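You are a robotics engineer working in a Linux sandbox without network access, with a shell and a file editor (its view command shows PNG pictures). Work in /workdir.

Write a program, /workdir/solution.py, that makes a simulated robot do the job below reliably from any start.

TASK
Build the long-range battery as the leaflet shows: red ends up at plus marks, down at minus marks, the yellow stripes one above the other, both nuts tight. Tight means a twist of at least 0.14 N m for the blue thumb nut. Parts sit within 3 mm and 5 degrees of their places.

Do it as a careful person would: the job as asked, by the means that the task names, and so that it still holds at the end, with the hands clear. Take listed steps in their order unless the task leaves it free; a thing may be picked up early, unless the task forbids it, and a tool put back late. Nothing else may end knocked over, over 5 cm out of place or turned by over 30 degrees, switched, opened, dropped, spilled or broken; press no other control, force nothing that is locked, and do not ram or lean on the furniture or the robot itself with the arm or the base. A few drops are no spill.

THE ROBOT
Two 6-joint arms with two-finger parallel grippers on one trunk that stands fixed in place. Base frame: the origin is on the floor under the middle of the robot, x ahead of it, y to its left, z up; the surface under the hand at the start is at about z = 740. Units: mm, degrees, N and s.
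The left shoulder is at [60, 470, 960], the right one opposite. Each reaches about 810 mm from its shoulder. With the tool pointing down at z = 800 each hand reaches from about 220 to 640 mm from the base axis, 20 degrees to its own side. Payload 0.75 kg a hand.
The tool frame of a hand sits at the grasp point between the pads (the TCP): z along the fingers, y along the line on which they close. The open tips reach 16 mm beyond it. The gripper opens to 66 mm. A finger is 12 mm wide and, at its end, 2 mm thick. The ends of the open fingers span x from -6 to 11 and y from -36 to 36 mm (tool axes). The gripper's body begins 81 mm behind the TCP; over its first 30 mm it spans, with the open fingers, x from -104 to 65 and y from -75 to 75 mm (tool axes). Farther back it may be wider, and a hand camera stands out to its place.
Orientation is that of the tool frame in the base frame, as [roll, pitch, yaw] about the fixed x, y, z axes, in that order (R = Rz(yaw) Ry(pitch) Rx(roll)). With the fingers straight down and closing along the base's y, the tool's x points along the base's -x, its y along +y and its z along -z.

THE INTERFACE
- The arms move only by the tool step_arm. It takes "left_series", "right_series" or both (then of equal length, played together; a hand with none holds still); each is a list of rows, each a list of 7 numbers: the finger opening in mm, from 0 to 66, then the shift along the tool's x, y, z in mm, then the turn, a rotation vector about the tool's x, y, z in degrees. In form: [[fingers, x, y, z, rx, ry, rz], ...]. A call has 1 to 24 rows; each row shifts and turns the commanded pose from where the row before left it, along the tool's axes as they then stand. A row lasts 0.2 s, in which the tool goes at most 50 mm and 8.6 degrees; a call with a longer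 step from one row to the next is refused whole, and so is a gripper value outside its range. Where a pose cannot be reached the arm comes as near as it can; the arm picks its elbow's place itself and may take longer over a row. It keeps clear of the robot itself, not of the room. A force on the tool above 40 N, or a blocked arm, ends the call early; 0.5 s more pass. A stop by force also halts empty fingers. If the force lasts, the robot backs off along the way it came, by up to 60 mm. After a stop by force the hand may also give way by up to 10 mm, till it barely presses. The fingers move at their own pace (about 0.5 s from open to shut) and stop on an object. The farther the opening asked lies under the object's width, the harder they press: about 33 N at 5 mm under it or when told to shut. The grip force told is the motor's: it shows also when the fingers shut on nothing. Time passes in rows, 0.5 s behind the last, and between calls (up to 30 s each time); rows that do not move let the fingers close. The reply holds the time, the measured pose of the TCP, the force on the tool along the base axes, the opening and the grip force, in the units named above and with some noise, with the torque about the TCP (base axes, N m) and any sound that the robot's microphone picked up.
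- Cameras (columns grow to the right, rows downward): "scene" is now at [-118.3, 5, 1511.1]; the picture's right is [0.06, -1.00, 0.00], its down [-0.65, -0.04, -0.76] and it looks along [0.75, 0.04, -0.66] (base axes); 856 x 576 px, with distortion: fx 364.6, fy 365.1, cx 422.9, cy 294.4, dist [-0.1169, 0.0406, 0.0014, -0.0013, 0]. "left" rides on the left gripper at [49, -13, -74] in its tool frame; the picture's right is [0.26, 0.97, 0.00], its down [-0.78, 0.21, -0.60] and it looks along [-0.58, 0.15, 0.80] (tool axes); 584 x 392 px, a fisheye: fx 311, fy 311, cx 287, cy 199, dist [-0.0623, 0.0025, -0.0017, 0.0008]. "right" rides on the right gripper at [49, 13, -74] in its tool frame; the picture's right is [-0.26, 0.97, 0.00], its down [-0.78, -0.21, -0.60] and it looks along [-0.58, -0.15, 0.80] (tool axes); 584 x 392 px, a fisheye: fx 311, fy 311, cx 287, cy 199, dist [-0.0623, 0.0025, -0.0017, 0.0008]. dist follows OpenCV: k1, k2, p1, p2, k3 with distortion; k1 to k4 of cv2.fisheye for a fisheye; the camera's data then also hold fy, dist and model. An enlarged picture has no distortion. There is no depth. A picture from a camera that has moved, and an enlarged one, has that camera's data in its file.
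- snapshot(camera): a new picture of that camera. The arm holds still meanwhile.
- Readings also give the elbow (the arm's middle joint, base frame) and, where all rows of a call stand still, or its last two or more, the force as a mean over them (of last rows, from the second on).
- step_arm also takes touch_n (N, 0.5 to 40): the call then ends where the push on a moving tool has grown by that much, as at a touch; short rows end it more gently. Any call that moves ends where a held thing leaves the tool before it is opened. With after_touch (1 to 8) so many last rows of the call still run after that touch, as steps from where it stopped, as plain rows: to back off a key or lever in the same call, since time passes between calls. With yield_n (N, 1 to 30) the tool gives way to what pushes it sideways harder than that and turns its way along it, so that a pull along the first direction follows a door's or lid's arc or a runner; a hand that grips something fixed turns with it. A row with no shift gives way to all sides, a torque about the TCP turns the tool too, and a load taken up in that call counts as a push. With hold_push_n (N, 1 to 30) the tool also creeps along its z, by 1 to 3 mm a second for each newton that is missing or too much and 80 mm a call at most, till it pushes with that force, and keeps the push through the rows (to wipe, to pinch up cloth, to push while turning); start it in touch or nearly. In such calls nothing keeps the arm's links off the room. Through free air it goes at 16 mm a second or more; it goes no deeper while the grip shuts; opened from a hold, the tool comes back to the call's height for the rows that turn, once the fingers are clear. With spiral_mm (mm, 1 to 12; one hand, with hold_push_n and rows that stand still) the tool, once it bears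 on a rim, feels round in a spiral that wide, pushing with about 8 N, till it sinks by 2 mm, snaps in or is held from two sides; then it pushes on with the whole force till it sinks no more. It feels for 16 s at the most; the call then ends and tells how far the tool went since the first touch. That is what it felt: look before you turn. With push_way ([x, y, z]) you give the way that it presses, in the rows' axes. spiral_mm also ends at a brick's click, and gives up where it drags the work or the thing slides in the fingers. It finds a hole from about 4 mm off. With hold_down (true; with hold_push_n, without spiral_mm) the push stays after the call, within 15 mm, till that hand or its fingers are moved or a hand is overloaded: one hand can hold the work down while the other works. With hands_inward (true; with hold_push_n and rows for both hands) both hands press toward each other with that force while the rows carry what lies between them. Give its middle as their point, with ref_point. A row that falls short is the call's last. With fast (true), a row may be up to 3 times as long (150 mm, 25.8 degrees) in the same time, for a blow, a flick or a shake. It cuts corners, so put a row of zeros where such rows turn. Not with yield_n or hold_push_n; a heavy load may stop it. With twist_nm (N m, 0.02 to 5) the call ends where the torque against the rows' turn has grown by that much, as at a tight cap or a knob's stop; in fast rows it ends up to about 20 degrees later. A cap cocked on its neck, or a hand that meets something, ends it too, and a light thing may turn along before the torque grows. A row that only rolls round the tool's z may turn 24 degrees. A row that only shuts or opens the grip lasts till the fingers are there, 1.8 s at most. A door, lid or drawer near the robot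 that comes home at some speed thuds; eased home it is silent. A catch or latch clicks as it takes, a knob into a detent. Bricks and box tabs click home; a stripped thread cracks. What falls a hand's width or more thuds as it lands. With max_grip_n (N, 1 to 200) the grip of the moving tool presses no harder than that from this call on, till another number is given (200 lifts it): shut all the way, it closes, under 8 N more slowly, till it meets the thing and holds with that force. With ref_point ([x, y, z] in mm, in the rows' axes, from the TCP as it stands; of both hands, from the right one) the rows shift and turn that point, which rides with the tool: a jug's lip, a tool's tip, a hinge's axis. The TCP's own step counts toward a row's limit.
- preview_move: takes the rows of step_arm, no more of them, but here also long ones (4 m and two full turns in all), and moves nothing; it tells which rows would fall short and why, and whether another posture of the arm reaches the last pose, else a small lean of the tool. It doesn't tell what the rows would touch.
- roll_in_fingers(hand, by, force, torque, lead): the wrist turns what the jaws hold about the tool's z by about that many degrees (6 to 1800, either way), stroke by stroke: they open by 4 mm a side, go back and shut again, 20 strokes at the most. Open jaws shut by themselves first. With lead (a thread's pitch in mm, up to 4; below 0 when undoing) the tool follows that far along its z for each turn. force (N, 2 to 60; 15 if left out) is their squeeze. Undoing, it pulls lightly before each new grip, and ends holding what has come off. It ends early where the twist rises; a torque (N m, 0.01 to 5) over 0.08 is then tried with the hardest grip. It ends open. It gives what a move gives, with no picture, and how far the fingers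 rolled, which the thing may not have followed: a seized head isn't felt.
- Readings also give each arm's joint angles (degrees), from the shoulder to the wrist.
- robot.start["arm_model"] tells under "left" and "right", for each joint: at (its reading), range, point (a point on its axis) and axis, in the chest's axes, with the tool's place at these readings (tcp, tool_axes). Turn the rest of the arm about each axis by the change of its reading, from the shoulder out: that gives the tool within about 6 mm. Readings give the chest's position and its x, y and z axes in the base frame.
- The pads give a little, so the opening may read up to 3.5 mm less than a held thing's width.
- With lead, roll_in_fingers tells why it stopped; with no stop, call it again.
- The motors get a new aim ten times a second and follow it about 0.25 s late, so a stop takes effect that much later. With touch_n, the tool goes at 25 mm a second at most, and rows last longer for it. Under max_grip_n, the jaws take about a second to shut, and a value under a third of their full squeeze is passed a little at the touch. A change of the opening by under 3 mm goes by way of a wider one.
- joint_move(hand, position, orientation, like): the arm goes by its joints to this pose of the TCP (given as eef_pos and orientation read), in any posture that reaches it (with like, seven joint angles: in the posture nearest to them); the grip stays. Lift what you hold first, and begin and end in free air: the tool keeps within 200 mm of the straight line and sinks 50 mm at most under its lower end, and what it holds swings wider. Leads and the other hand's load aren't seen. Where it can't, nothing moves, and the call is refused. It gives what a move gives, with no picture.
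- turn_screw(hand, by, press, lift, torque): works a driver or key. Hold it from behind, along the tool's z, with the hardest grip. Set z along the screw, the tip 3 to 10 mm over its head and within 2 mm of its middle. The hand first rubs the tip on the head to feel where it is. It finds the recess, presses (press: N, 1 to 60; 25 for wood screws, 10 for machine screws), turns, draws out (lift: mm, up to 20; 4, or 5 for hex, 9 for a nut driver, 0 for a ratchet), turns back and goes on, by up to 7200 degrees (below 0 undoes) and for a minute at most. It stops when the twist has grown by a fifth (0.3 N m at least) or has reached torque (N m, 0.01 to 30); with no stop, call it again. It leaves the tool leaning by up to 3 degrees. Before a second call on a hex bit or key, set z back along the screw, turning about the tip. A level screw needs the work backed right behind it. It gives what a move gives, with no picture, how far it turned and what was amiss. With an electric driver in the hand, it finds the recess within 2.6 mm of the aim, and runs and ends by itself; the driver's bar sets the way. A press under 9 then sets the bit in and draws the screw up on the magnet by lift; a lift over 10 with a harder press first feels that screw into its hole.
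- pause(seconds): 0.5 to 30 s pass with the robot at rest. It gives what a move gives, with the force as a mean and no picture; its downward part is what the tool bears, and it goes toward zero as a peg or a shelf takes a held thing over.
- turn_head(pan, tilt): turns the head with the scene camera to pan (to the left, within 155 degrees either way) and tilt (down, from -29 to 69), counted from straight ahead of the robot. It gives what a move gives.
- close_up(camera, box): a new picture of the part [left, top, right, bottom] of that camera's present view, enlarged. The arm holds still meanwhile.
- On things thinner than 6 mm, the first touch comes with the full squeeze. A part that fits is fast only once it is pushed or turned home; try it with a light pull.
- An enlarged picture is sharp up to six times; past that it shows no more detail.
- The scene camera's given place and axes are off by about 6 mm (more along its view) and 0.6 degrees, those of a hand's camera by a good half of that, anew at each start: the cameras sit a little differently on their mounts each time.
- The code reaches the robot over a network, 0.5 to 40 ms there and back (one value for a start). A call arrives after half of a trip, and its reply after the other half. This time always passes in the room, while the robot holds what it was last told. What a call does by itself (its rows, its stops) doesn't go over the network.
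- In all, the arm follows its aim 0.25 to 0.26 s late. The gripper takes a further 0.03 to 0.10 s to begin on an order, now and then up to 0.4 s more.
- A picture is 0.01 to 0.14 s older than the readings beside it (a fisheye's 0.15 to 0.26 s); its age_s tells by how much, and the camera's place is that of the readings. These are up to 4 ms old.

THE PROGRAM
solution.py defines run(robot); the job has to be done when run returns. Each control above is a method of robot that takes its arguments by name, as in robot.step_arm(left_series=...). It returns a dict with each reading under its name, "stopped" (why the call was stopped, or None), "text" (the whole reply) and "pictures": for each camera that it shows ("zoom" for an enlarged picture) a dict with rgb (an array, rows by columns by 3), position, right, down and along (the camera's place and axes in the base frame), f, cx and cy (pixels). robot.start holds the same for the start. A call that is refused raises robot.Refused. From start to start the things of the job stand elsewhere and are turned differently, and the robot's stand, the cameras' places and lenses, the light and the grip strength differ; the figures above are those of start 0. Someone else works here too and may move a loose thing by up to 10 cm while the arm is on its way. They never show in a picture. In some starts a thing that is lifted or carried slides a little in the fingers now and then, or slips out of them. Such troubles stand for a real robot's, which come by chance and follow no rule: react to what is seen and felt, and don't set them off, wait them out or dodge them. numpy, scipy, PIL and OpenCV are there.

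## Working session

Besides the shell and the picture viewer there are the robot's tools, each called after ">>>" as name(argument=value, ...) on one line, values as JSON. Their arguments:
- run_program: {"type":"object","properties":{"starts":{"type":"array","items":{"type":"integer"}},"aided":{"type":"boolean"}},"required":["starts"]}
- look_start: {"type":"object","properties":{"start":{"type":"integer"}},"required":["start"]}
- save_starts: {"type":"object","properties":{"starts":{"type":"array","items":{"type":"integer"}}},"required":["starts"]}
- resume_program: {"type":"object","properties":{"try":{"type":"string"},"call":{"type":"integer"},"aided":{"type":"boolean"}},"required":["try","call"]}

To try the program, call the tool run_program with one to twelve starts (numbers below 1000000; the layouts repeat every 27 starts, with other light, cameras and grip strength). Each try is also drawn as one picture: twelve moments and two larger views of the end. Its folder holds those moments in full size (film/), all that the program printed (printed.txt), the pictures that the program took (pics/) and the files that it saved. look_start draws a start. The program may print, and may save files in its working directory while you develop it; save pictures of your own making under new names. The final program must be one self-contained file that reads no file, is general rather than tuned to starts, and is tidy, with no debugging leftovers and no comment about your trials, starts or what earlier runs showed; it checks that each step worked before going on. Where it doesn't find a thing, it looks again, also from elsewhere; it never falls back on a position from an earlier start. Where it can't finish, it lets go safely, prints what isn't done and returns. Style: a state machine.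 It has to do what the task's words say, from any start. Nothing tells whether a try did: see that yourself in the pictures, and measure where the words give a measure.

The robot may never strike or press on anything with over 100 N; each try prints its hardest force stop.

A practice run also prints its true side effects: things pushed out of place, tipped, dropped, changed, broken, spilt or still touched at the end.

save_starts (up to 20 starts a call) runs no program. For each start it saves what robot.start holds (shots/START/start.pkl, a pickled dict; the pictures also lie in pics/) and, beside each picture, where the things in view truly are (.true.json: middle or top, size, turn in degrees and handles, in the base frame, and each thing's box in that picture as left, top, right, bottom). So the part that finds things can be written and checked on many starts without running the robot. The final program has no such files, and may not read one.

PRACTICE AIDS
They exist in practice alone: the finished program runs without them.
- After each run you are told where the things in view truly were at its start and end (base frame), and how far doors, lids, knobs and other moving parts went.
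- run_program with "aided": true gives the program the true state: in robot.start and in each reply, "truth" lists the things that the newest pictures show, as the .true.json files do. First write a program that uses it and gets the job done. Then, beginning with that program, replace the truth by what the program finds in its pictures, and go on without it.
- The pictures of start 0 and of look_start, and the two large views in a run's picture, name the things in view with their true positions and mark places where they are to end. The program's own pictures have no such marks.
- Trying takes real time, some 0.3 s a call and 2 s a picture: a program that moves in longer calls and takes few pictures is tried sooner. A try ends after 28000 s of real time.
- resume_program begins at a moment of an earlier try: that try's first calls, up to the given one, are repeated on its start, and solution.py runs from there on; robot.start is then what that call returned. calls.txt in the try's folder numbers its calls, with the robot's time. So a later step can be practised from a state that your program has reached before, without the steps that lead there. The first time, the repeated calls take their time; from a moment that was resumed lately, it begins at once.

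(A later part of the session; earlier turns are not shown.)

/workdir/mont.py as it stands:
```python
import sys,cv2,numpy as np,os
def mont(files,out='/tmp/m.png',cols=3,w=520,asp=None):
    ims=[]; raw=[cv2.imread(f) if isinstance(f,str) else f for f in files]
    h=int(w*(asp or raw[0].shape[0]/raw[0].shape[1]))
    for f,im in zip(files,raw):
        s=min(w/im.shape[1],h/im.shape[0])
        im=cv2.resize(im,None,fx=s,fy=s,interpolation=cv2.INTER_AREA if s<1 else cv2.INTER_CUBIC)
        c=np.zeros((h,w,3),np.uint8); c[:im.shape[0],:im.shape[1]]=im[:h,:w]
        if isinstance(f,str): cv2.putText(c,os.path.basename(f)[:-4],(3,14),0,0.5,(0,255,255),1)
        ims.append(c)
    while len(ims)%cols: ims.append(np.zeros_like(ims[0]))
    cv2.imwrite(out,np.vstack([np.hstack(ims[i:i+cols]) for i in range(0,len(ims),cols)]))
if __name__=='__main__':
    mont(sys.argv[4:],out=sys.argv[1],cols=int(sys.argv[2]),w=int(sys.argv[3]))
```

```bash
cd /workdir && cat src/g_job.py
```

```text
# ---------------------------------------------------------------- the job

HALVES = [box((200, 780), (10, 630), (TABLE,)), box((200, 780), (-480, 130), (TABLE,))]
SPIN_GRIP, FIRM_GRIP = (0.6, 0, 16.5), (2.7, 0, 16.5)     # on the wrist's axis; nearer the middle of the pads
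NUT_GRIP_HEIGHT, STROKE_END = 85.5, 160.0
FIRST_NUT_TURN, LONGEST_TURN = 2050.0, 3400.0       # one nut alone, run further, would tip the lid
SNUG_TWIST, TIGHT_TWIST = 0.12, 0.15
PROOF = 0.9     # twist beyond TIGHT_TWIST, summed over the degrees turned, that shows a nut to be tight
PATIENCE = 20


def building_order(plus):
    """The leaflet's steps: each sort of part with its places in the holder."""
    return [(RED_UP, [level(*socket, SOCKET_FLOOR) for socket in SOCKETS if socket in plus]),
            (RED_DOWN, [level(*socket, SOCKET_FLOOR) for socket in SOCKETS if socket not in plus]),
            (LID, [level(0, 0, CELL_TOP)]), (NUT, [level(*stud, LID_TOP) for stud in STUDS])]


class Job:
    """The state machine: each state is a method that returns the next one."""

    def __init__(self, robot):
        self.link = Link(robot)
        self.arms = [Arm(self.link, side) for side in ("left", "right")]
        self.arm = self.arms[0]             # the one at work
        self.order = building_order([socket for socket in SOCKETS if mark(socket).tone == RED])
        self.lens = self.ground = None
        self.holder = self.approved = None  # its pose; the pose at which it was judged well placed
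        self.frame = None                   # its pose as the working hand sees it
        self.loose, self.built = [], []     # things on the table; things in the holder's frame
        self.move = self.held = None        # the present carry; the load's pose in the tool frame
        self.screwing, self.turned = [], {}     # states still to come, with their nuts; degrees so far
        self.trim, self.tightened = np.zeros(6), 0
        self.troubles = self.setbacks = 0   # in all; since the last success

    def run(self):
        state = self.prepare
        while state:
            try:
                state = state()
            except Trouble as trouble:
                print(f"{state.__name__}: {trouble}")
                self.troubles, self.setbacks = self.troubles + 1, self.setbacks + 1
                if state == self.give_up:
                    return
                state = self.recover if self.troubles < PATIENCE else self.give_up

    # ------------------------------------------------------------ what is known

    def steps(self):
        """The steps that remain, with the places that are still empty."""
        steps = [(kind, [place for place in places if not any(thing.pose is place for thing in self.built)])
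                 for kind, places in self.order]
        return [(kind, places) for kind, places in steps if places]

    def things(self):
        return self.loose + [Thing(HOLDER, self.holder)] + [thing.within(self.holder) for thing in self.built]

    def assembly(self):
        """The shape of the holder with what is built into it."""
        shape = list(HOLDER.shape)
        for index, thing in enumerate(self.built):
            rise = 0.0
            if thing.kind is NUT:
                rise = max(FIRST_NUT_TURN - self.turned[thing], 0) * THREAD_PITCH / 360
            shape += moved(thing.shape(0.8 if thing.kind is NUT else 0.4, f"part {index}"), level(0, 0, rise - 0.3))
        return shape

    def planner(self, *arms):
        return Planner(arms or self.arms, self.ground, 3.0 * self.setbacks)

    # ------------------------------------------------------------ going and looking

    def go_over(self, tool, least):
        """Takes the hand, high enough for all on the way, to at least so far above that pose."""
        arm, start = self.arm, self.arm.tool
        body = np.vstack([part.points for part in fingers(arm.opening) + HAND_BODY])
        width = 90.0
        if self.held is not None:
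            load = apply(self.held, self.move.kind.cloud)
            body, width = np.vstack([body, load]), max(width, norm(load[:, :2], axis=1).max() + 40)
        route = [start, tool]
        if max(start[0, 3], tool[0, 3]) > 560 and gap(start, tool) > 150:
            near, far = sorted(route, key=lambda end: end[0, 3])
            rotation = arm.true(0.65 * arm.solve(far) + 0.35 * arm.solve(near))[:3, :3]
            route.insert(1, pose((0.65 * far[0, 3] + 0.35 * near[0, 3], far[1, 3], tool[2, 3]), rotation))
        track = np.vstack([np.linspace(a[:2, 3], b[:2, 3], 20) for a, b in zip(route, route[1:])])
        cloud = np.vstack([(0, 0, TABLE)] + [thing.cloud() for thing in self.things()])
        beside = norm(cloud[:, None, :2] - track, axis=2).min(1) < width
        hang = max(-(body @ end[2, :3]).min() for end in route)
        z = max(cloud[beside, 2].max(initial=TABLE) + 22 + hang, tool[2, 3] + least)
        route = [raised(end, max(z - end[2, 3], 0)) for end in route]
        arm.move(*route)
        arm.jump(arm.within_reach(route[-1]))

    def park(self, arm):
        side = np.sign(arm.shoulder[1])
        parking = pose((300, 500 * side, 990), downward(7 * side))
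        if gap(arm.tool, parking) > 40:
            self.arm, working = arm, self.arm
            if self.holder is None:
                arm.jump(parking)
            else:
                self.go_over(raised(parking, -70), 70)
            self.arm = working

    def scene_view(self, points):
        pixels = self.lens.pixels(apply(inv(self.lens.frame), points))
        half = (np.ptp(pixels, axis=0) / self.lens.size).max() * self.lens.size / 2
        centre = np.clip((pixels.min(0) + pixels.max(0)) / 2, half, self.lens.size - half)
        return self.link.close_up("scene", np.r_[centre - half, centre + half])

    def sight(self, kind, shape, guess, search):
        """Where the hand's camera sees a part that is about to be taken."""
        margin = box((-search, search), (-search, search), (0,))
        view = self.arm.picture((apply(guess, kind.cloud[::7])[:, None] + margin).reshape(-1, 3))
        spread = (1, 1, 0.1, 8, 8, 2) if kind.round else (1, 1, 3, 8, 8, 3)
        screens = [part for thing in self.things() if gap(thing.pose, guess) < 120 for part in thing.shape()]
        match = self.arm.locate(view, shape, [guess], spread, search, screens)
        if match.quality() < 0.42:
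            raise Trouble(f"the {kind.name} is not where it was")
        return match.found

    def sight_load(self):
        """Looks at how the part sits in the fingers."""
        arm, kind = self.arm, self.move.kind
        view = arm.picture(apply(arm.tool @ self.held, kind.cloud))
        pivot = pose((3, 0, 9))
        guesses = [arm.tool @ pivot @ pose(rotation=turn((0, angle, 0))) @ inv(pivot) @ self.held for angle in (0, -7, 7)]
        match = arm.locate(view, kind.shape, guesses, (3, 3, 0.1 if kind.round else 2, 2.5, 2.5, 2.5), 6)
        if match.quality() > 0.35:
            self.held = inv(arm.tool) @ match.found

    def sight_holder(self, search, least=0.4, guesses=()):
        """Corrects `frame`, from afar with a search or from near by."""
        arm, top = self.arm, LID_TOP if len(self.built) > len(SOCKETS) else HOLDER_TOP
        view = arm.picture(apply(self.frame, box((-63 - search, 63 + search), (-40 - search, 40 + search), (top,))))
        screens = [] if self.held is None else moved(self.move.kind.shape, arm.tool @ self.held)
        spread = (1, 1, 2, 6, 6, 3) if search > 10 else (0.4, 0.4, 1, 3, 3, 1.5)
        match = arm.locate(view, self.assembly(), [self.frame, *guesses], spread, search, screens)
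        if match.quality() < least:
            raise Trouble("the holder is not where it was")
        if match.quality() > 0.35:
            self.frame = match.found
        return match

    # ------------------------------------------------------------ states: getting ready

    def prepare(self):
        for arm in self.arms:
            self.park(arm)
            for opening in (46, 36, 54):
                arm.grip(opening)
                self.link.call("pause", seconds=0.5)
                if arm.find_camera():
                    break
        self.link.call("turn_head", pan=6, tilt=52)
        self.lens = Lens(self.link.call("snapshot", camera="scene")["pictures"]["scene"])
        return self.survey

    def survey(self):
        for arm in self.arms:
            self.park(arm)
        survey = Survey([self.scene_view(half) for half in HALVES])
        holder = survey.holder(self.assembly(), self.holder)
        if holder is None:
            raise Trouble("the holder is not to be seen")
        self.holder, self.loose = holder, survey.loose_things(holder)
        self.ground = Ground(survey, [thing for thing in self.things() if thing.kind is not NUT])
        self.loose = [thing for thing in self.loose if self.ground.bears(thing)]
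        return self.choose

    def choose(self):
        steps = self.steps()
        if self.held is not None:
            load = Thing(self.move.kind, self.arm.tool @ self.held)
            self.move = self.planner(self.arm).onward(self.things(), load, self.held, steps[0][1], self.holder)
            return self.carry
        if self.screwing:
            return self.reach_nut
        if not steps:
            return self.inspect
        self.move = None
        if steps[0][0] is not NUT and (self.approved is None or gap(self.approved, self.holder) > 25):
            self.move = self.planner().work_spot(self.loose, self.holder, self.built, steps)
        if self.move is None:
            self.approved, (kind, places) = self.holder, steps[0]
            parts = [thing for thing in self.loose if thing.kind is kind]
            if not parts:
                raise Trouble(f"no {kind.name} is to be seen")
            self.move = self.planner().next_move(self.things(), parts, places, self.holder)
        if self.move.cost >= BARRED and self.move.kind is not HOLDER:
            raise Trouble(f"there is no way to build the {self.move.kind.name} in")
        self.arm = self.move.arm
        if self.arm.calibrated_at is None or gap(self.arm.calibrated_at, self.holder) > 110:
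            return self.calibrate
        return self.fetch

    def calibrate(self):
        """Learns the arm's errors from three looks at the holder."""
        arm, sightings, redness = self.arm, [], 0
        middle = apply(self.holder, (0, 0, LID_TOP if len(self.built) > len(SOCKETS) else HOLDER_TOP))
        for distance, yaw, lean in ((150, 0, 0), (115, 40, -30), (115, -45, -25)):
            tool = self.planner().viewpoint(arm, self.things(), middle, distance, yaw, lean)
            if sightings:
                arm.move(raised(arm.tool, 25), raised(tool, 25), tool)
            else:
                self.go_over(tool, 0)
                arm.move(tool)
            view = arm.picture(middle + box((-95, 95), (-95, 95), (0,)))
            first = not sightings
            match = arm.locate(view, self.assembly(), [self.holder @ level(0, 0, 0, a) for a in (0, -4, 4)[:1 + 2 * first]],
                               (4, 4, 4, 10, 10, 10) if first else (2.5, 2.5, 2.5, 6, 6, 6), 55 if first else 15)
            if match.quality() < 0.5:
                raise Trouble("the holder is not where it was")
            sightings.append((arm.joints, arm.mount @ match.pose))
            arm.calibrate(sightings, self.holder)
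            marks = view.pixels(apply(match.pose, [mark_place(socket) for socket in SOCKETS]))
            redness = redness + view.colours(marks[None])[0] @ TONES[RED]
        if not self.built:
            self.order = building_order([SOCKETS[index] for index in np.argsort(redness)[3:]])
        arm.calibrated_at = self.holder
        self.park(arm)
        return self.choose

    # ------------------------------------------------------------ states: carrying

    def fetch(self):
        arm, move, kind = self.arm, self.move, self.move.kind
        arm.opening = kind.openings[0]
        self.go_over(move.source @ move.grasp, 100)
        self.loose = [thing for thing in self.loose if thing.kind is not kind or gap(thing.pose, move.source) > 5]
        if kind is HOLDER:
            self.frame = move.source
            source = self.sight_holder(30).found
        else:
            source = self.sight(kind, kind.shape, move.source, 30)
        arm.move(raised(source @ move.grasp, 35), step=15)
        source = self.sight_holder(10).found if kind is HOLDER else self.sight(kind, kind.shape, source, 12)
        arm.move(source @ move.grasp, step=6)
        if norm((arm.tool - source @ move.grasp)[:3, 3]) > 5:
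            raise Trouble(f"the fingers did not get round the {kind.name}")
        if not kind.widths[0] < arm.grip(0) < kind.widths[1]:
            raise Trouble(f"the fingers did not close on the {kind.name}")
        self.held = inv(arm.tool) @ source
        arm.lift(28, step=7, free=False)
        return self.carry

    def carry(self):
        move = self.move
        tool = move.target @ inv(self.held)
        if move.kind is LID and move.place is not None:
            tool = pose(-50 * tool[:3, 0] * (1, 1, 0)) @ tool
        self.go_over(tool, 30)
        if move.kind is not HOLDER:
            self.sight_load()
        return self.set_down if move.place is None else self.insert

    def set_down(self):
        arm, tool = self.arm, self.move.target @ inv(self.held)
        arm.move(raised(tool, 15), step=15)
        arm.move(raised(tool, -3), step=4, free=False)
        if (arm.tool @ self.held)[2, 3] > TABLE + 8:
            raise Trouble(f"something lies under the {self.move.kind.name}")
        self.let_go()
        if self.move.kind is HOLDER:
            self.holder = self.move.target
        else:
            self.loose.append(Thing(self.move.kind, self.move.target))
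        return self.survey

    def let_go(self):
        self.arm.lift(0.5, free=False)
        self.held = None
        self.arm.grip(self.move.kind.openings[1])
        self.arm.lift(40, step=10)

    def insert(self):
        arm, kind, place = self.arm, self.move.kind, self.move.place
        local = inv(self.holder) @ self.move.target

        def tool(z):
            return self.frame @ raised(local, z - local[2, 3]) @ inv(self.held)

        def height():
            return (inv(self.frame) @ arm.tool @ self.held)[2, 3]

        self.frame = self.holder
        self.sight_holder(25)
        if kind.rim < CELL_TOP:
            arm.move(tool(CELL_TOP + 10), step=15)
            self.sight_holder(8)
        arm.move(tool(kind.rim + 18), step=8)
        for _ in range(4):
            arm.follow([arm.solve(tool(kind.rim)) - (0, lead, 0, 0, 0, 0) for lead in (1.0, 0.7)])
            for _ in range(3):
                self.sight_holder(0, 0.0 if kind is LID else 0.4)
                if arm.aim(self.held[:3, 3], apply(self.frame, (*place[:2, 3], kind.rim))) < 1:
                    break
            if arm.dip(self.held[:3, 3], apply(self.frame, (*place[:2, 3], kind.rim - 6))[2]) < 4:
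                break
            arm.lift(10, free=False)
            self.sight_load()
        else:
            raise Trouble(f"the {kind.name} does not go in")
        if kind is not NUT:
            arm.move(tool(kind.seat - 4), step=4, free=False)
        if abs(height() - kind.seat) > 3:
            raise Trouble(f"the {kind.name} rests {height() - kind.seat:.0f} mm off its seat")
        self.built.append(Thing(kind, place))
        self.setbacks = 0
        print(f"{kind.name} built in")
        if kind is NUT:
            return self.start_nut
        self.let_go()
        self.sight_holder(4, 0.0)
        return self.survey

    # ------------------------------------------------------------ states: the nuts

    def start_nut(self):
        nuts = [thing for thing in self.built if thing.kind is NUT]
        self.held, self.trim = None, np.zeros(6)
        self.turned[nuts[-1]] = STROKE_END - self.arm.joints[5]
        self.screwing = [(self.run_down, nuts[-1])] + [(self.tighten, nut) for nut in nuts if len(nuts) > 1]
        self.arm.spin(STROKE_END, 14)
        return self.run_down

    def over_nut(self):
        """The point of the pads that takes the nut, and the tool's pose at the start of a stroke."""
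        state, nut = self.screwing[0]
        pad = FIRM_GRIP if state == self.tighten else SPIN_GRIP
        point = apply(self.frame, (*nut.pose[:2, 3], NUT_GRIP_HEIGHT))
        rotation = swing(UP, self.frame[:3, 2]) @ downward(self.arm.heading(pose(point)) + STROKE_END)
        return pad, pose(point - rotation @ pad, rotation)

    def reach_nut(self):
        state, nut = self.screwing[0]
        arm = min(self.arms, key=lambda arm: gap(pose(arm.shoulder), self.holder @ nut.pose))
        if arm is not self.arm:
            self.park(self.arm)
            self.arm = arm
        if arm.calibrated_at is None:
            return self.calibrate
        self.frame, self.trim, arm.opening = self.holder, np.zeros(6), 34
        if arm.solve(self.over_nut()[1])[2] < JOINT_LOW[2]:
            raise Trouble("the nut is out of reach")
        self.go_over(self.over_nut()[1], 35)
        self.sight_holder(25)
        arm.move(self.over_nut()[1], step=7)
        return state

    def release_nut(self):
        """Lets go of the nut, turns back and sees where the holder is, which may have turned along."""
        if self.arm.opening < 34:
            self.arm.grip(34)
        self.arm.spin(-STROKE_END)
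        axis = self.screwing[0][1].pose
        self.sight_holder(4, guesses=[self.frame @ axis @ level(0, 0, 0, -yaw) @ inv(axis) for yaw in (7, 14, 21)])

    def regrip(self):
        """Centres the fingers on the nut by the camera and takes it for a new stroke."""
        arm = self.arm
        for attempt in range(5):
            joints = np.r_[arm.solve(self.over_nut()[1])[:5], arm.command[5]]
            arm.play([arm.balance(joints) * (1, 1, 1, 1, 1, 0) + self.trim + (0, 0, 0, 0, 0, joints[5])])
            if attempt:
                arm.spin(40 - STROKE_END)
            self.release_nut()
            pad, tool = self.over_nut()
            miss = apply(tool, pad) - apply(arm.tool, pad)
            if norm(miss[:2]) < 1.8 + 0.2 * attempt and abs(miss[2]) < 2.5:
                break
            self.trim[:3] += 0.5 * np.linalg.solve(arm.jacobian(arm.joints, pad)[:, :3], miss)
        else:
            raise Trouble("the fingers do not settle round the nut")
        if not NUT.widths[0] < arm.grip(0) < NUT.widths[1]:
            raise Trouble("the fingers did not close on the nut")

    def leave_nut(self):
        self.release_nut()
        self.arm.lift(35, step=10)
        self.screwing.pop(0)
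        self.setbacks = 0
        self.holder = level(*self.frame[:2, 3], TABLE, yaw_of(self.frame))
        return self.reach_nut if self.screwing else self.survey

    def run_down(self):
        nut, alone = self.screwing[0][1], len(self.screwing) == 1
        while (rest := (FIRST_NUT_TURN if alone else LONGEST_TURN) - self.turned[nut]) > 40:
            self.regrip()
            free = self.arm.spin(min(rest - STROKE_END, STROKE_END), 14, twist_nm=SNUG_TWIST)
            self.turned[nut] += self.arm.joints[5] + STROKE_END
            if not free and self.turned[nut] > FIRST_NUT_TURN - 500:
                break
        print(f"nut run down by {self.turned[nut]:.0f} degrees")
        return self.leave_nut()

    def tighten(self):
        """Turns a nut in short steps till the twist stays high.  If it gave much, the other is tried again."""
        arm, nut = self.arm, self.screwing[0][1]
        friction = np.mean([arm.twist(1.5) for _ in range(8)])
        surplus, twists = 0.0, []
        while surplus < PROOF:
            if len(twists) > 80:
                raise Trouble("the nut does not get tight")
            if arm.opening or arm.command[5] > 85 - STROKE_END or arm.read("grip_width") < 16.5:
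                self.regrip()
            twists.append(arm.twist(8) - friction)
            surplus = max(surplus + 8 * (twists[-1] - TIGHT_TWIST), 0)
        print(f"nut tight at {max(twists):.2f} N m")
        if len(self.screwing) == 1 and (self.tightened < 2 or np.mean(twists) < TIGHT_TWIST and self.tightened < 5):
            self.screwing += [(self.tighten, other) for other in self.turned if other is not nut]
        self.tightened += 1
        return self.leave_nut()

    # ------------------------------------------------------------ states: the end

    def inspect(self):
        self.frame = self.holder
        middle = apply(self.holder, (0, 0, LID_TOP))
        self.go_over(self.planner().viewpoint(self.arm, self.things(), middle, 100, 0, -30), 0)
        match = self.sight_holder(25)
        self.park(self.arm)
        amiss = [thing.kind.name for index, thing in enumerate(self.built)
                 if thing.kind in (LID, NUT) and match.quality(f"part {index}") < 0.5]
        print(f"not seen in its seat: {', '.join(amiss)}" if amiss else "the battery is built")
        return None

    def recover(self):
        arm = self.arm
        if self.held is not None and not self.move.kind.widths[0] < arm.read("grip_width") < self.move.kind.widths[1]:
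            self.held = None
        if self.held is None:
            arm.grip(min(max(arm.read("grip_width") + 12, 26), 66) if arm.opening < 5 else arm.opening)
        arm.lift(np.clip(920 - arm.tool[2, 3], 1, 60), step=10, free=False)
        return self.survey if self.lens else self.prepare

    def give_up(self):
        print("not done:", [kind.name for kind, places in self.steps() for _ in places], len(self.screwing))
        return None


def run(robot):
    Job(robot).run()
```

```bash
cd /workdir && cat devtail.py lib.py t18.py x1.py; ls runs; nproc; free -g
```

```text
# ---- development harness
import pickle, os, time, glob
np.set_printoptions(precision=1, suppress=True, linewidth=220)
RESUME = None
class _Log:
    def __init__(s, robot): s.r=robot; s.n=0; s.Refused=robot.Refused; s.start=robot.start; s.f=open('log.pkl','wb')
    def __getattr__(s, name):
        f=getattr(s.r,name)
        def g(**kw):
            r=f(**kw); s.n+=1
            pickle.dump((s.n,name,kw,{k:v for k,v in r.items() if k!='pictures'}),s.f); s.f.flush()
            if r.get('stopped') or r.get('sound'): _p('!!',name,(r.get('stopped') or '')[:90],r.get('sound') or '')
            return r
        return g
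_out=open('dev.txt','w'); _J=[None]
def _p(*a):
    j=_J[0]; _print(f"#{j.link.robot.n} t{j.link.readings.get('t',0):.0f}",*a,file=_out,flush=True)
_print=print
def print(*a): _print(*a); _p('PRINT',*a)
def _overlay(m):
    im=np.ascontiguousarray((255*(m.view.rgb[...,::-1].clip(0,255)/255.)**0.7).astype(np.uint8))
    if len(m.good):
        for p,g in zip(m.edges.pixels,m.good): cv2.circle(im,(int(p[0]+.5),int(p[1]+.5)),1,(0,255,0) if g else (0,0,255),-1)
    return im
_locate=Arm.locate
def _loc(self,view,shape,guesses,spread,search=0.0,blockers=()):
    import sys
    m=_locate(self,view,shape,guesses,spread,search,blockers); who=sys._getframe(1).f_code.co_name; d=inv(guesses[0])@m.found
    _p(' see',who,f'q{m.quality():.2f} n{len(m.good)} s{search:.0f}',m.found[:3,3],'d',(m.found-guesses[0])[:3,3],turn_of(d[:3,:3]))
    cv2.imwrite(f'o{self.link.robot.n:03d}_{who}.jpg',_overlay(m)); return m
Arm.locate=_loc
def _wrap(cls,name,show):
    f=getattr(cls,name)
    def g(self,*a,**k):
        n=_J[0].link.robot.n; r=f(self,*a,**k); show(self,r,a,k,_J[0].link.robot.n-n); return r
    g.__name__=name; setattr(cls,name,g)
_wrap(Arm,'aim',lambda s,r,a,k,n:_p(f'  aim {r:.1f} calls {n} elbow {s.joints[2]:.0f}',s.bias.round(2).tolist()))
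_wrap(Arm,'dip',lambda s,r,a,k,n:_p(f'  dip {r:.1f}'))
_wrap(Arm,'calibrate',lambda s,r,a,k,n:_p('  cal',s.error))
_wrap(Arm,'find_camera',lambda s,r,a,k,n:_p('  mount',r,s.mount[:3,3]))
_wrap(Arm,'grip',lambda s,r,a,k,n:a[0]==0 and _p('  grip',r,'at',s.tool[:3,3]))
_wrap(Arm,'spin',lambda s,r,a,k,n:k and _p('  spin',r,f'{s.joints[5]:.0f}','Mz',s.read('moment')[2],'g',s.read('grip_width'),'trim',_J[0].trim[:3].round(2).tolist(),'yaw',round(yaw_of(_J[0].frame),1)))
_wrap(Arm,'twist',lambda s,r,a,k,n:a[0]>3 and _p('  twist',r,'g',s.read('grip_width')))
_wrap(Job,'sight_holder',lambda s,r,a,k,n:a[0]==4 and _p('   parts',[round(float(r.quality(f'part {i}')),2) for i in range(len(s.built))],'yaw',round(yaw_of(s.frame),1)))
def _dump(job,name):
    link=job.link; job.link=None
    for a in job.arms: a.link=None
    class P(pickle.Pickler):
        def persistent_id(s,o):
            if isinstance(o,Kind): return ('k',o.name)
            if isinstance(o,type) and o.__name__ in globals() and o.__module__==Job.__module__: return ('c',o.__name__)
            if o is job: return ('j','')
            if getattr(o,'__self__',None) is job: return ('m',o.__name__)
    try: P(open(f's{link.robot.n:04d}_{name}.pkl','wb')).dump(dict(job.__dict__))
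    except Exception as e: _print('dump',e)
    job.link=link
    for a in job.arms: a.link=link
def _load(job,f):
    class U(pickle.Unpickler):
        def persistent_load(s,i):
            return {'k':lambda:[k for k in globals().values() if isinstance(k,Kind) and k.name==i[1]][0],'c':lambda:globals()[i[1]],'j':lambda:job,'m':lambda:getattr(job,i[1])}[i[0]]()
    job.__dict__.update(U(open(f,'rb')).load())
def _state(name):
    f=getattr(Job,name)
    def g(self):
        _p('STATE',name,self.arm.side); _dump(self,name); r=f(self)
        if name=='survey': _p('  holder',self.holder[:2,3],round(yaw_of(self.holder)),[(t.kind.name[:5],*t.pose[:2,3].round().astype(int).tolist()) for t in self.loose])
        if name=='choose' and self.move is not None:
            m=self.move; _p('  move',m.kind.name,m.arm.side,f'c{m.cost:.0f}',m.source[:3,3],m.arm.solve(m.source@m.grasp).round(),'->',m.target[:3,3],m.arm.solve(m.target@m.grasp).round(),None if m.place is None else m.place[:2,3])
        return r
    g.__name__=name; setattr(Job,name,g)
for _n in 'prepare survey choose calibrate fetch carry set_down insert start_nut reach_nut run_down tighten inspect recover give_up search review'.split():
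    if hasattr(Job,_n): _state(_n)
def run(robot):
    robot=_Log(robot)
    if RESUME:
        job=Job.__new__(Job); _J[0]=job; _load(job,RESUME); job.link=Link(robot)
        for a in job.arms: a.link=job.link
        job.link.call('pause',seconds=.5); job.prepare=getattr(job,os.path.basename(RESUME)[6:-4])
    else: job=Job(robot); _J[0]=job
    job.run()
import glob,json,pickle,sys,os
for f in sorted(glob.glob('/workdir/src/[a-y]_*.py')): exec(compile(open(f).read(),f,'exec'))
from mont import mont
np.set_printoptions(precision=2,suppress=True,linewidth=200)
def data(f):
    d=json.load(open(f+'.json')); d['rgb']=cv2.imread(f+'.png')[...,::-1].copy(); return d
def view(f): return View(data(f))
def overlay(ms,k=1):
    ms=ms if isinstance(ms,list) else [ms]
    im=np.ascontiguousarray((255*(ms[0].view.rgb[...,::-1].clip(0,255)/255.)**0.7).astype(np.uint8))
    for m in ms:
      if len(m.good):
        for p,g in zip(m.edges.pixels,m.good): cv2.circle(im,(int(p[0]+.5),int(p[1]+.5)),1,(0,255,0) if g else (0,0,255),-1)
    return im
def calibrate(views,Ts,make,p,free,spans=(4,3,3,3,3),spread=(3,3,3,10,10,10),groups=None,loose=1.0):
    """joint fit of shape parameters and poses; groups: views sharing a pose"""
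    p=dict(p); groups=groups or list(range(len(views))); Ts=list(Ts); nf=len(free)
    for span in spans:
        N=nf+6*len(Ts); H=np.zeros((N,N)); b=np.zeros(N); allr=[]
        H[:nf,:nf]+=np.eye(nf)*0.3
        for g in range(len(Ts)): H[nf+6*g:nf+6*g+6,nf+6*g:nf+6*g+6]+=np.diag(1/np.array(spread,float)**2)
        for vi,(v,g) in enumerate(zip(views,groups)):
            T=Ts[g]; sh=make(p,vi); e=Edges(v,sh,T,spacing=3); o,ex,st=e.profiles(v,span)
            pick=(st/(1+(o/(2*e.slack[:,None]*loose))**2)).argmax(1); ar=np.arange(len(e)); sure=st[ar,pick]; t=np.where(sure>0,ex[ar,pick],0)
            c=e.slack*loose*max(1,span/3); w=sure/(1+(t/c)**2)**2/c**2; allr+=list(np.abs(t[sure>.15]))
            J=np.zeros((len(e),N)); J[:,nf+6*g:nf+6*g+6]=e.jacobian
            from scipy.spatial import cKDTree
            for k,name in enumerate(free):
                sh2=make(dict(p,**{name:p[name]+0.02}),vi)
                for pi,(A,B) in enumerate(zip(sh,sh2)):
                    sel=e.part==pi
                    if not sel.any() or np.allclose(A.points,B.points): continue
                    n=len(A.points); ii,jj=np.triu_indices(n,1); P=e.points[sel]
                    a=A.points[ii]; d=A.points[jj]-a; L2=(d*d).sum(1)+1e-12
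                    if n>40:
                        uv=v.pixels(apply(T,A.points)); od=cv2.convexHull(uv.astype(np.float32),returnPoints=False).ravel(); ii,jj=od,np.roll(od,-1); a=A.points[ii]; d=A.points[jj]-a; L2=(d*d).sum(1)+1e-12
                    s=(((P[:,None]-a)*d).sum(2)/L2).clip(0,1); dist=norm(a+d*s[...,None]-P[:,None],axis=2)+1e-7*np.sqrt(L2); m=dist.argmin(1); s=s[np.arange(len(P)),m][:,None]
                    P2=B.points[ii[m]]*(1-s)+B.points[jj[m]]*s; P1=A.points[ii[m]]*(1-s)+A.points[jj[m]]*s
                    J[sel,k]=((v.pixels(apply(T,P2))-v.pixels(apply(T,P1)))*e.normals[sel]).sum(1)/0.02
            H+=J.T@(J*w[:,None]); b+=J.T@(w*t)
        x=np.linalg.solve(H,b)
        for k,name in enumerate(free): p[name]+=x[k]
        Ts=[T@pose(x[nf+6*g+3:nf+6*g+6],turn(x[nf+6*g:nf+6*g+3])) for g,T in enumerate(Ts)]
    print({k:round(float(v),2) for k,v in p.items()},'median res',round(float(np.median(allr)),3))
    return p,Ts
def state(f):
    class Job: pass
    job=Job()
    class U(pickle.Unpickler):
        def persistent_load(s,i):
            return {'k':lambda:[k for k in globals().values() if isinstance(k,Kind) and k.name==i[1]][0],'c':lambda:globals()[i[1]],'j':lambda:job,'m':lambda:i[1]}[i[0]]()
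    d=U(open(f,'rb')).load(); job=globals()['Job'].__new__(globals()['Job']); job.__dict__.update(d); return job
def pics(run,camera=None):
    return [f[:-5] for f in sorted(glob.glob(f'/workdir/runs/{run}/pics/*_zoom.json'),key=lambda f:int(os.path.basename(f).split('_')[0]))]
from lib import *
ims=[]
for run,st in (('030_start1','s0298_survey'),('030_start3','s0809_survey')):
    j=state(f'runs/{run}/{st}.pkl'); fs=pics(run)[-2:]; sv=Survey([view(f) for f in fs]); last=j.holder; shape=j.assembly()
    print(run,last[:3,3],yaw_of(last))
    for search in (0,16,40):
        v=sv.facing(last); back=inv(v.frame); guess=last
        if search:
            shifted = v.frame @ slid(v, shape, back @ guess, search, step=2)[0]
            ray = shifted[:3, 3] - v.frame[:3, 3]
            guess = pose(ray * (guess[2, 3] - shifted[2, 3]) / ray[2]) @ shifted
        m=Match(v,shape,back@guess,(0.1,0.1,3,5,5,0.1),9); f=v.frame@m.pose; print(search,m.quality(),f[:3,3],yaw_of(f))
        c=m.edges.pixels.mean(0).astype(int); o=overlay(m); o=cv2.copyMakeBorder(o,100,100,100,100,0)[c[1]:c[1]+200,c[0]:c[0]+200]; ims.append(cv2.resize(o,None,fx=2,fy=2))
cv2.imwrite('/tmp/m.png',np.vstack([np.hstack(ims[:3]),np.hstack(ims[3:])]))
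_last={}
def _truth(job,tag):
    r=job.link.call('close_up',camera=job.arm.side,box=[230,200,390,240])
    th=r['truth']; th=th['things'] if isinstance(th,dict) and 'things' in th else th
    if isinstance(th,dict): th=[t for v in th.values() for t in (v['things'] if isinstance(v,dict) else v)]
    a=job.arm; h=[t for t in th if t['name']=='cell holder'][0]; l=[t for t in th if t['name']=='contact lid'][0]
    ns=sorted([t for t in th if t['name']=='blue thumb nut'],key=lambda t:-t['centre'][1])
    job.frame=level(h['centre'][0]+1.5,h['centre'][1]+1.3,740,h['yaw']); job.holder=job.frame
    _p(tag,f"j6 {a.joints[5]:.0f} err {a.command[5]-a.joints[5]:.2f} Mz",a.read('moment')[2],'F',a.read('wrist_force'),'g',a.read('grip_width'),f"z {a.tool[2,3]:.1f} H",h['centre'][:2],h['yaw'],'lid t',l['tilt'],'rel',[int(wrap(n['yaw']-h['yaw'])) for n in ns])
def _strokes(self,hs,n,step):
    global NUT_GRIP_HEIGHT
    a=self.arm
    for h in hs:
        NUT_GRIP_HEIGHT=h
        self.regrip(); _truth(self,f'start {h}'); y0=yaw_of(self.frame)
        for k in range(n):
            a.spin(a.command[5]+step,5); _truth(self,'fw')
            if abs(wrap(yaw_of(self.frame)-y0))>7: break
def _tighten(self):
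    global NUT_GRIP_HEIGHT
    a=self.arm
    self.regrip(); _truth(self,'before drag'); a.move(pose((35,0,0))@a.tool,step=4,free=False); _truth(self,'dragged')
    a.grip(34); a.lift(20); a.move(raised(self.over_nut(),10)); a.move(self.over_nut(),step=4)
    _strokes(self,(83,83,88),7,15)
    a.grip(34); a.lift(35,step=10); self.screwing.pop(0); NUT_GRIP_HEIGHT=86
    self.reach_nut()
    _strokes(self,(83,86,83),7,15)
    self.arm.grip(34)
    return None
Job.tighten=_tighten
Job.recover=lambda s:None
002_start0
003_start5
004_start5
005_start5
006_start32
006_start5
007_start11
007_start5
008_start5
009_start5
010_start5
011_start5
012_start5
013_start5
014_start5
015_start5
016_start5
017_start5
018_start5
019_start5
020_start5
021_start5
022_start0
022_start1
022_start2
022_start3
023_start10
023_start11
023_start12
023_start13
023_start4
023_start5
023_start6
023_start7
023_start8
023_start9
024_start6
025_start6
026_start6
027_start6
028_start6
029_start6
030_start0
030_start1
030_start3
030_start5
2
               total        used        free      shared  buff/cache   available
Mem:               3           0           2           0           0           3
Swap:              0           0           0
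```

```bash
cd /workdir && grep -n "STATE tighten" runs/030_start3/dev.txt | head; awk '/STATE tighten/{f=1} f' runs/030_start3/dev.txt | cut -c1-170 | head -120
```

```text
395:#668 t1043 STATE tighten right
#668 t1043 STATE tighten right
#679 t1050  see sight_holder q0.89 n737 s4 [294.5  24.9 739.9] d [-1.9  1.1  0.4] [-0.   0.2  2.3]
#679 t1050    parts [0.0, 0.0, 0.0, 0.0, 0.0, 0.0, 0.93, 0.92, 0.76] yaw -92.3
#683 t1054  see sight_holder q0.88 n746 s4 [290.8  23.7 739.8] d [-3.7 -1.2 -0.1] [-0.1 -0.1  3.3]
#683 t1054    parts [0.0, 0.14, 0.0, 0.0, 0.0, 0.0, 0.91, 0.92, 0.91] yaw -89.0
#687 t1057  see sight_holder q0.90 n725 s4 [292.   24.7 739.9] d [1.2 1.  0.1] [ 0.   0.1 -0.5]
#687 t1057    parts [0.0, 0.0, 0.0, 0.0, 0.0, 0.0, 0.93, 0.93, 0.8] yaw -89.5
#691 t1060  see sight_holder q0.93 n742 s4 [292.9  23.7 739.9] d [ 0.9 -1.   0. ] [-0.1 -0.2 -1.7]
#691 t1060    parts [0.0, 0.0, 0.0, 0.0, 0.0, 0.0, 0.95, 0.91, 0.9] yaw -91.2
#692 t1062   grip 17.7 at [298.4 -27.7 840.7]
#693 t1063   twist 0.13 g 17.7
#694 t1064   twist 0.12 g 17.7
#695 t1065   twist 0.17 g 17.7
#696 t1066   twist 0.16 g 17.7
#697 t1066   twist 0.14 g 17.7
#698 t1067   twist 0.16 g 17.7
#699 t1068   twist 0.16 g 17.7
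#700 t1069   twist 0.21 g 17.7
#701 t1070   twist 0.17 g 17.7
#702 t1071   twist 0.16 g 17.7
#703 t1072   twist 0.18 g 17.7
#707 t1075  see sight_holder q0.85 n750 s4 [290.5  21.3 739.8] d [-2.3 -2.4 -0.1] [ 0.   0.1 -1.3]
#707 t1075    parts [0.0, 0.0, 0.0, 0.0, 0.0, 0.0, 0.85, 0.94, 0.88] yaw -92.4
#711 t1078  see sight_holder q0.92 n746 s4 [291.9  21.8 739.9] d [1.3 0.5 0.1] [ 0.   0.1 -2.3]
#711 t1078    parts [0.0, 0.0, 0.0, 0.0, 0.0, 0.0, 0.94, 0.92, 0.85] yaw -94.7
#712 t1080   grip 17.7 at [294.5 -31.1 841.6]
#713 t1081   twist 0.2 g 17.7
#714 t1082   twist 0.14 g 17.7
#715 t1083   twist 0.19 g 17.2
#716 t1084   twist 0.21 g 17.5
#717 t1085   twist 0.17 g 17.5
#718 t1086   twist 0.21 g 17.7
#719 t1087   twist 0.19 g 17.7
#720 t1088   twist 0.28 g 17.7
#721 t1089   twist 0.19 g 17.7
#722 t1090   twist 0.11 g 17.7
#723 t1090   twist 0.2 g 17.5
#727 t1094  see sight_holder q0.95 n736 s4 [290.4  18.6 739.9] d [-1.4 -3.2 -0. ] [ 0.1  0.1 -1.7]
#727 t1094    parts [0.0, 0.0, 0.0, 0.0, 0.0, 0.0, 0.95, 0.92, 0.87] yaw -96.4
#731 t1097  see sight_holder q0.94 n740 s4 [292.8  17.4 739.6] d [ 2.4 -1.2 -0.3] [ 0.1 -0.1 -3.1]
#731 t1097    parts [0.0, 0.0, 0.0, 0.0, 0.0, 0.0, 0.95, 0.94, 0.85] yaw -99.5
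#732 t1099   grip 17.5 at [290.5 -35.5 841.2]
#733 t1100   twist 0.19 g 17.5
#734 t1101   twist 0.21 g 17.7
#735 t1102   twist 0.2 g 17.7
#736 t1102   twist 0.15 g 17.7
#737 t1103   twist 0.14 g 17.7
#738 t1104   twist 0.16 g 17.5
#739 t1105   twist 0.18 g 17.5
#740 t1106   twist 0.15 g 17.5
#741 t1107   twist 0.25 g 17.7
#742 t1108   twist 0.23 g 17.7
#743 t1109   twist 0.16 g 17.7
#747 t1112  see sight_holder q0.92 n746 s4 [293.7  12.7 739.8] d [ 0.9 -4.7  0.3] [-0.2  0.2 -4.9]
#747 t1112    parts [0.0, 0.0, 0.0, 0.0, 0.0, 0.0, 0.91, 0.92, 0.89] yaw -104.4
#751 t1115  see sight_holder q0.93 n755 s4 [292.7  10.5 739.4] d [-1.  -2.2 -0.4] [ 0.  -0.4  0.3]
#751 t1115    parts [0.0, 0.0, 0.0, 0.0, 0.0, 0.0, 0.92, 0.92, 0.86] yaw -104.1
#755 t1118  see sight_holder q0.92 n746 s4 [296.2  10.8 739.7] d [3.6 0.3 0.3] [-0.1  0.1 -3.6]
#755 t1118    parts [0.0, 0.0, 0.0, 0.0, 0.0, 0.0, 0.92, 0.92, 0.81] yaw -107.7
#759 t1121  see sight_holder q0.92 n745 s4 [293.2  10.9 740.1] d [-3.   0.1  0.3] [0.1 0.  3.4]
#759 t1121    parts [0.0, 0.0, 0.0, 0.0, 0.0, 0.0, 0.92, 0.91, 0.83] yaw -104.3
#760 t1123   grip 17.7 at [287.4 -42.6 844.1]
#761 t1124   twist 0.21 g 17.5
#762 t1125   twist 0.25 g 17.2
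#763 t1126   twist 0.15 g 17.5
#764 t1127   twist 0.26 g 17.7
#765 t1128   twist 0.13 g 17.7
#766 t1129   twist 0.13 g 17.7
#767 t1130   twist 0.17 g 17.5
#768 t1131   twist 0.19 g 17.2
#769 t1132   twist 0.18 g 17.2
#770 t1133   twist 0.19 g 17.7
#771 t1134   twist 0.21 g 17.7
#775 t1137  see sight_holder q0.85 n736 s4 [295.7   6.8 739.8] d [ 2.5 -4.1 -0.3] [ 0.1  0.1 -2.3]
#775 t1137    parts [0.0, 0.0, 0.0, 0.0, 0.0, 0.0, 0.79, 0.91, 0.92] yaw -106.7
#779 t1140  see sight_holder q0.83 n743 s4 [300.1   6.1 739.8] d [ 4.4 -0.7  0. ] [-0.   0.1 -4.8]
#779 t1140    parts [0.0, 0.0, 0.0, 0.0, 0.0, 0.0, 0.79, 0.9, 0.8] yaw -111.5
#780 t1142   grip 17.7 at [288.3 -47.4 840.4]
#781 t1143   twist 0.13 g 17.7
#782 t1144   twist 0.29 g 17.5
#783 t1145   twist 0.21 g 17.5
#784 t1146   twist 0.23 g 17.5
#785 t1147   twist 0.19 g 17.7
#786 t1148   twist 0.22 g 17.7
#787 t1149   twist 0.15 g 17.7
#788 t1150   twist 0.25 g 17.5
#789 t1150   twist 0.22 g 17.5
#790 t1151   twist 0.19 g 17.5
#791 t1152   twist 0.19 g 17.5
#795 t1156  see sight_holder q0.44 n657 s4 [306.2   2.6 739.8] d [ 6.1 -3.5 -0. ] [-0.2  0.  -4. ]
#795 t1156    parts [0.0, 0.0, 0.0, 0.0, 0.0, 0.0, 0.53, 0.21, 0.14] yaw -115.5
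#799 t1159  see sight_holder q0.31 n748 s4 [304.1   5.6 740.8] d [-2.1  3.   1. ] [-0.1  0.2  2.9]
#799 t1159 PRINT tighten: the holder is not where it was
#799 t1159 STATE recover right
#801 t1162 STATE survey right
#807 t1176 PRINT survey: the holder is not to be seen
#807 t1176 STATE recover right
#809 t1180 STATE survey right
#811 t1180 PRINT survey: the holder is not to be seen
#811 t1180 STATE recover right
#813 t1184 STATE survey right
#815 t1184 PRINT survey: the holder is not to be seen
#815 t1184 STATE recover right
#817 t1187 STATE survey right
#819 t1187 PRINT survey: the holder is not to be seen
#819 t1187 STATE recover right
#821 t1191 STATE survey right
#823 t1191 PRINT survey: the holder is not to be seen
#823 t1191 STATE recover right
#825 t1195 STATE survey right
#827 t1195 PRINT survey: the holder is not to be seen
#827 t1195 STATE recover right
#829 t1199 STATE survey right
#831 t1199 PRINT survey: the holder is not to be seen
#831 t1199 STATE recover right
#833 t1203 STATE survey right
#835 t1203 PRINT survey: the holder is not to be seen
#835 t1203 STATE recover right
#837 t1207 STATE survey right
#839 t1207 PRINT survey: the holder is not to be seen
```

```bash
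cd /workdir && for s in 0 5; do echo == $s; awk '/STATE tighten/{f=1} f' runs/030_start$s/dev.txt | cut -c1-150 | grep -v "see \|parts" | head -90; done
```

```text
== 0
#626 t1001 STATE tighten left
#646 t1017   grip 17.5 at [335.  183.  842.2]
#647 t1018   twist 0.14 g 17.5
#648 t1019   twist 0.11 g 17.5
#649 t1020   twist 0.18 g 17.5
#650 t1020   twist 0.14 g 17.5
#651 t1021   twist 0.18 g 17.5
#652 t1022   twist 0.2 g 17.5
#653 t1023   twist 0.11 g 17.5
#654 t1024   twist 0.18 g 17.5
#655 t1025   twist 0.17 g 17.5
#656 t1026   twist 0.2 g 17.5
#657 t1027   twist 0.24 g 17.5
#666 t1035   grip 17.5 at [332.4 186.4 841.6]
#667 t1036   twist 0.21 g 17.5
#668 t1037   twist 0.24 g 17.5
#669 t1038   twist 0.22 g 17.5
#670 t1039   twist 0.22 g 17.5
#671 t1040   twist 0.28 g 17.5
#672 t1041   twist 0.28 g 17.2
#673 t1042   twist 0.19 g 17.2
#674 t1043   twist 0.29 g 17.5
#674 t1043 PRINT nut tight at 0.21 N m
#678 t1047 STATE reach_nut left
#682 t1051 STATE tighten left
#698 t1064   grip 17.7 at [303.1  94.6 840.5]
#699 t1064   twist 0.14 g 17.5
#700 t1065   twist 0.23 g 17.5
#701 t1066   twist 0.25 g 17.2
#702 t1067   twist 0.2 g 17.5
#703 t1068   twist 0.26 g 17.7
#704 t1069   twist 0.24 g 17.7
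#705 t1070   twist 0.18 g 17.5
#706 t1071   twist 0.26 g 17.5
#706 t1071 PRINT nut tight at 0.20 N m
#710 t1076 STATE reach_nut left
#714 t1080 STATE tighten left
#734 t1095   grip 17.5 at [333.7 186.2 844. ]
#735 t1096   twist 0.26 g 17.5
#736 t1097   twist 0.27 g 17.5
#737 t1098   twist 0.28 g 17.0
#737 t1098 PRINT nut tight at 0.21 N m
#741 t1102 STATE survey left
#746 t1110   holder [308.5 142.8] -110 [('rack', 350, -3), ('rack', 383, 249), ('nut', 353, 103)]
#746 t1110 STATE choose left
#746 t1110   move nut left c1 [453.1 101.8 740. ] [-43.  62.  57.  -3.  59.   3.] -> [308.7  86.3 821. ] [ -57.   40.   82.   -2.   57. -161.] [49.  9
#746 t1110 STATE inspect left
#751 t1120 PRINT the battery is built
== 5
#601 t915 STATE tighten right
#621 t931   grip 17.4 at [ 291.3 -102.4  839.4]
#622 t932   twist 0.14 g 17.4
#623 t933   twist 0.2 g 17.4
#624 t934   twist 0.17 g 17.4
#625 t935   twist 0.17 g 17.4
#626 t936   twist 0.19 g 17.4
#627 t937   twist 0.24 g 17.0
#628 t938   twist 0.22 g 17.0
#629 t939   twist 0.22 g 17.4
#630 t940   twist 0.18 g 17.4
#631 t941   twist 0.21 g 17.4
#632 t942   twist 0.16 g 17.4
#641 t950   grip 17.4 at [ 289.3 -105.6  841.8]
#642 t952   twist 0.24 g 17.4
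#643 t952   twist 0.23 g 17.4
#644 t954   twist 0.21 g 17.4
#645 t954   twist 0.21 g 17.4
#646 t956   twist 0.32 g 17.4
#647 t957   twist 0.23 g 17.4
#648 t958   twist 0.25 g 17.4
#649 t958   twist 0.23 g 17.4
#650 t959   twist 0.21 g 17.8
#651 t961   twist 0.2 g 17.8
#652 t962   twist 0.19 g 17.4
#656 t965 PRINT tighten: the holder is not where it was
#656 t965 STATE recover right
#658 t969 STATE survey right
#664 t982   holder [328.4 -76.2] -150 [('rack', 616, 175), ('rack', 435, -44), ('nut', 438, -68), ('nut', 342, -124)]
#664 t982 STATE choose right
#664 t982   move nut right c1 [ 403.3 -192.3  740. ] [39. 48. 85. -4. 49. -6.] -> [325.7  -4.6 821.1] [  61.   55.   53.   -4.   74. -163.] [-49.   9.
#664 t982 STATE reach_nut right
#670 t1000 STATE tighten right
#686 t1013   grip 17.4 at [ 287.5 -110.1  841.3]
#687 t1014   twist 0.2 g 17.4
#688 t1015   twist 0.18 g 17.0
#689 t1016   twist 0.27 g 17.4
#690 t1017   twist 0.28 g 17.4
#690 t1017 PRINT nut tight at 0.25 N m
#694 t1021 STATE reach_nut right
#698 t1026 STATE tighten right
#718 t1042   grip 17.4 at [372.8 -61.1 840.5]
#719 t1043   twist 0.28 g 17.4
#720 t1044   twist 0.25 g 17.8
#720 t1044 PRINT nut tight at 0.23 N m
#724 t1049 STATE reach_nut right
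#728 t1053 STATE tighten right
#744 t1066   grip 17.8 at [ 286.8 -108.5  840.8]
#745 t1067   twist 0.21 g 17.4
#746 t1068   twist 0.18 g 17.4
#747 t1069   twist 0.18 g 17.4
#748 t1070   twist 0.24 g 17.4
#749 t1071   twist 0.25 g 17.4
#749 t1071 PRINT nut tight at 0.21 N m
#753 t1076 STATE survey right
#759 t1089   holder [332.1 -80. ] -158 [('rack', 616, 175), ('rack', 435, -44), ('nut', 444, -79), ('nut', 341, -122)]
#759 t1089 STATE choose right
#759 t1089   move nut right c1 [ 403.3 -192.3  740. ] [39. 48. 85. -4. 49. -6.] -> [325.7  -4.6 821.1] [  61.   55.   53.   -4.   74. -163.] [-49.   9
#759 t1089 STATE inspect right
#764 t1100 PRINT the battery is built
```

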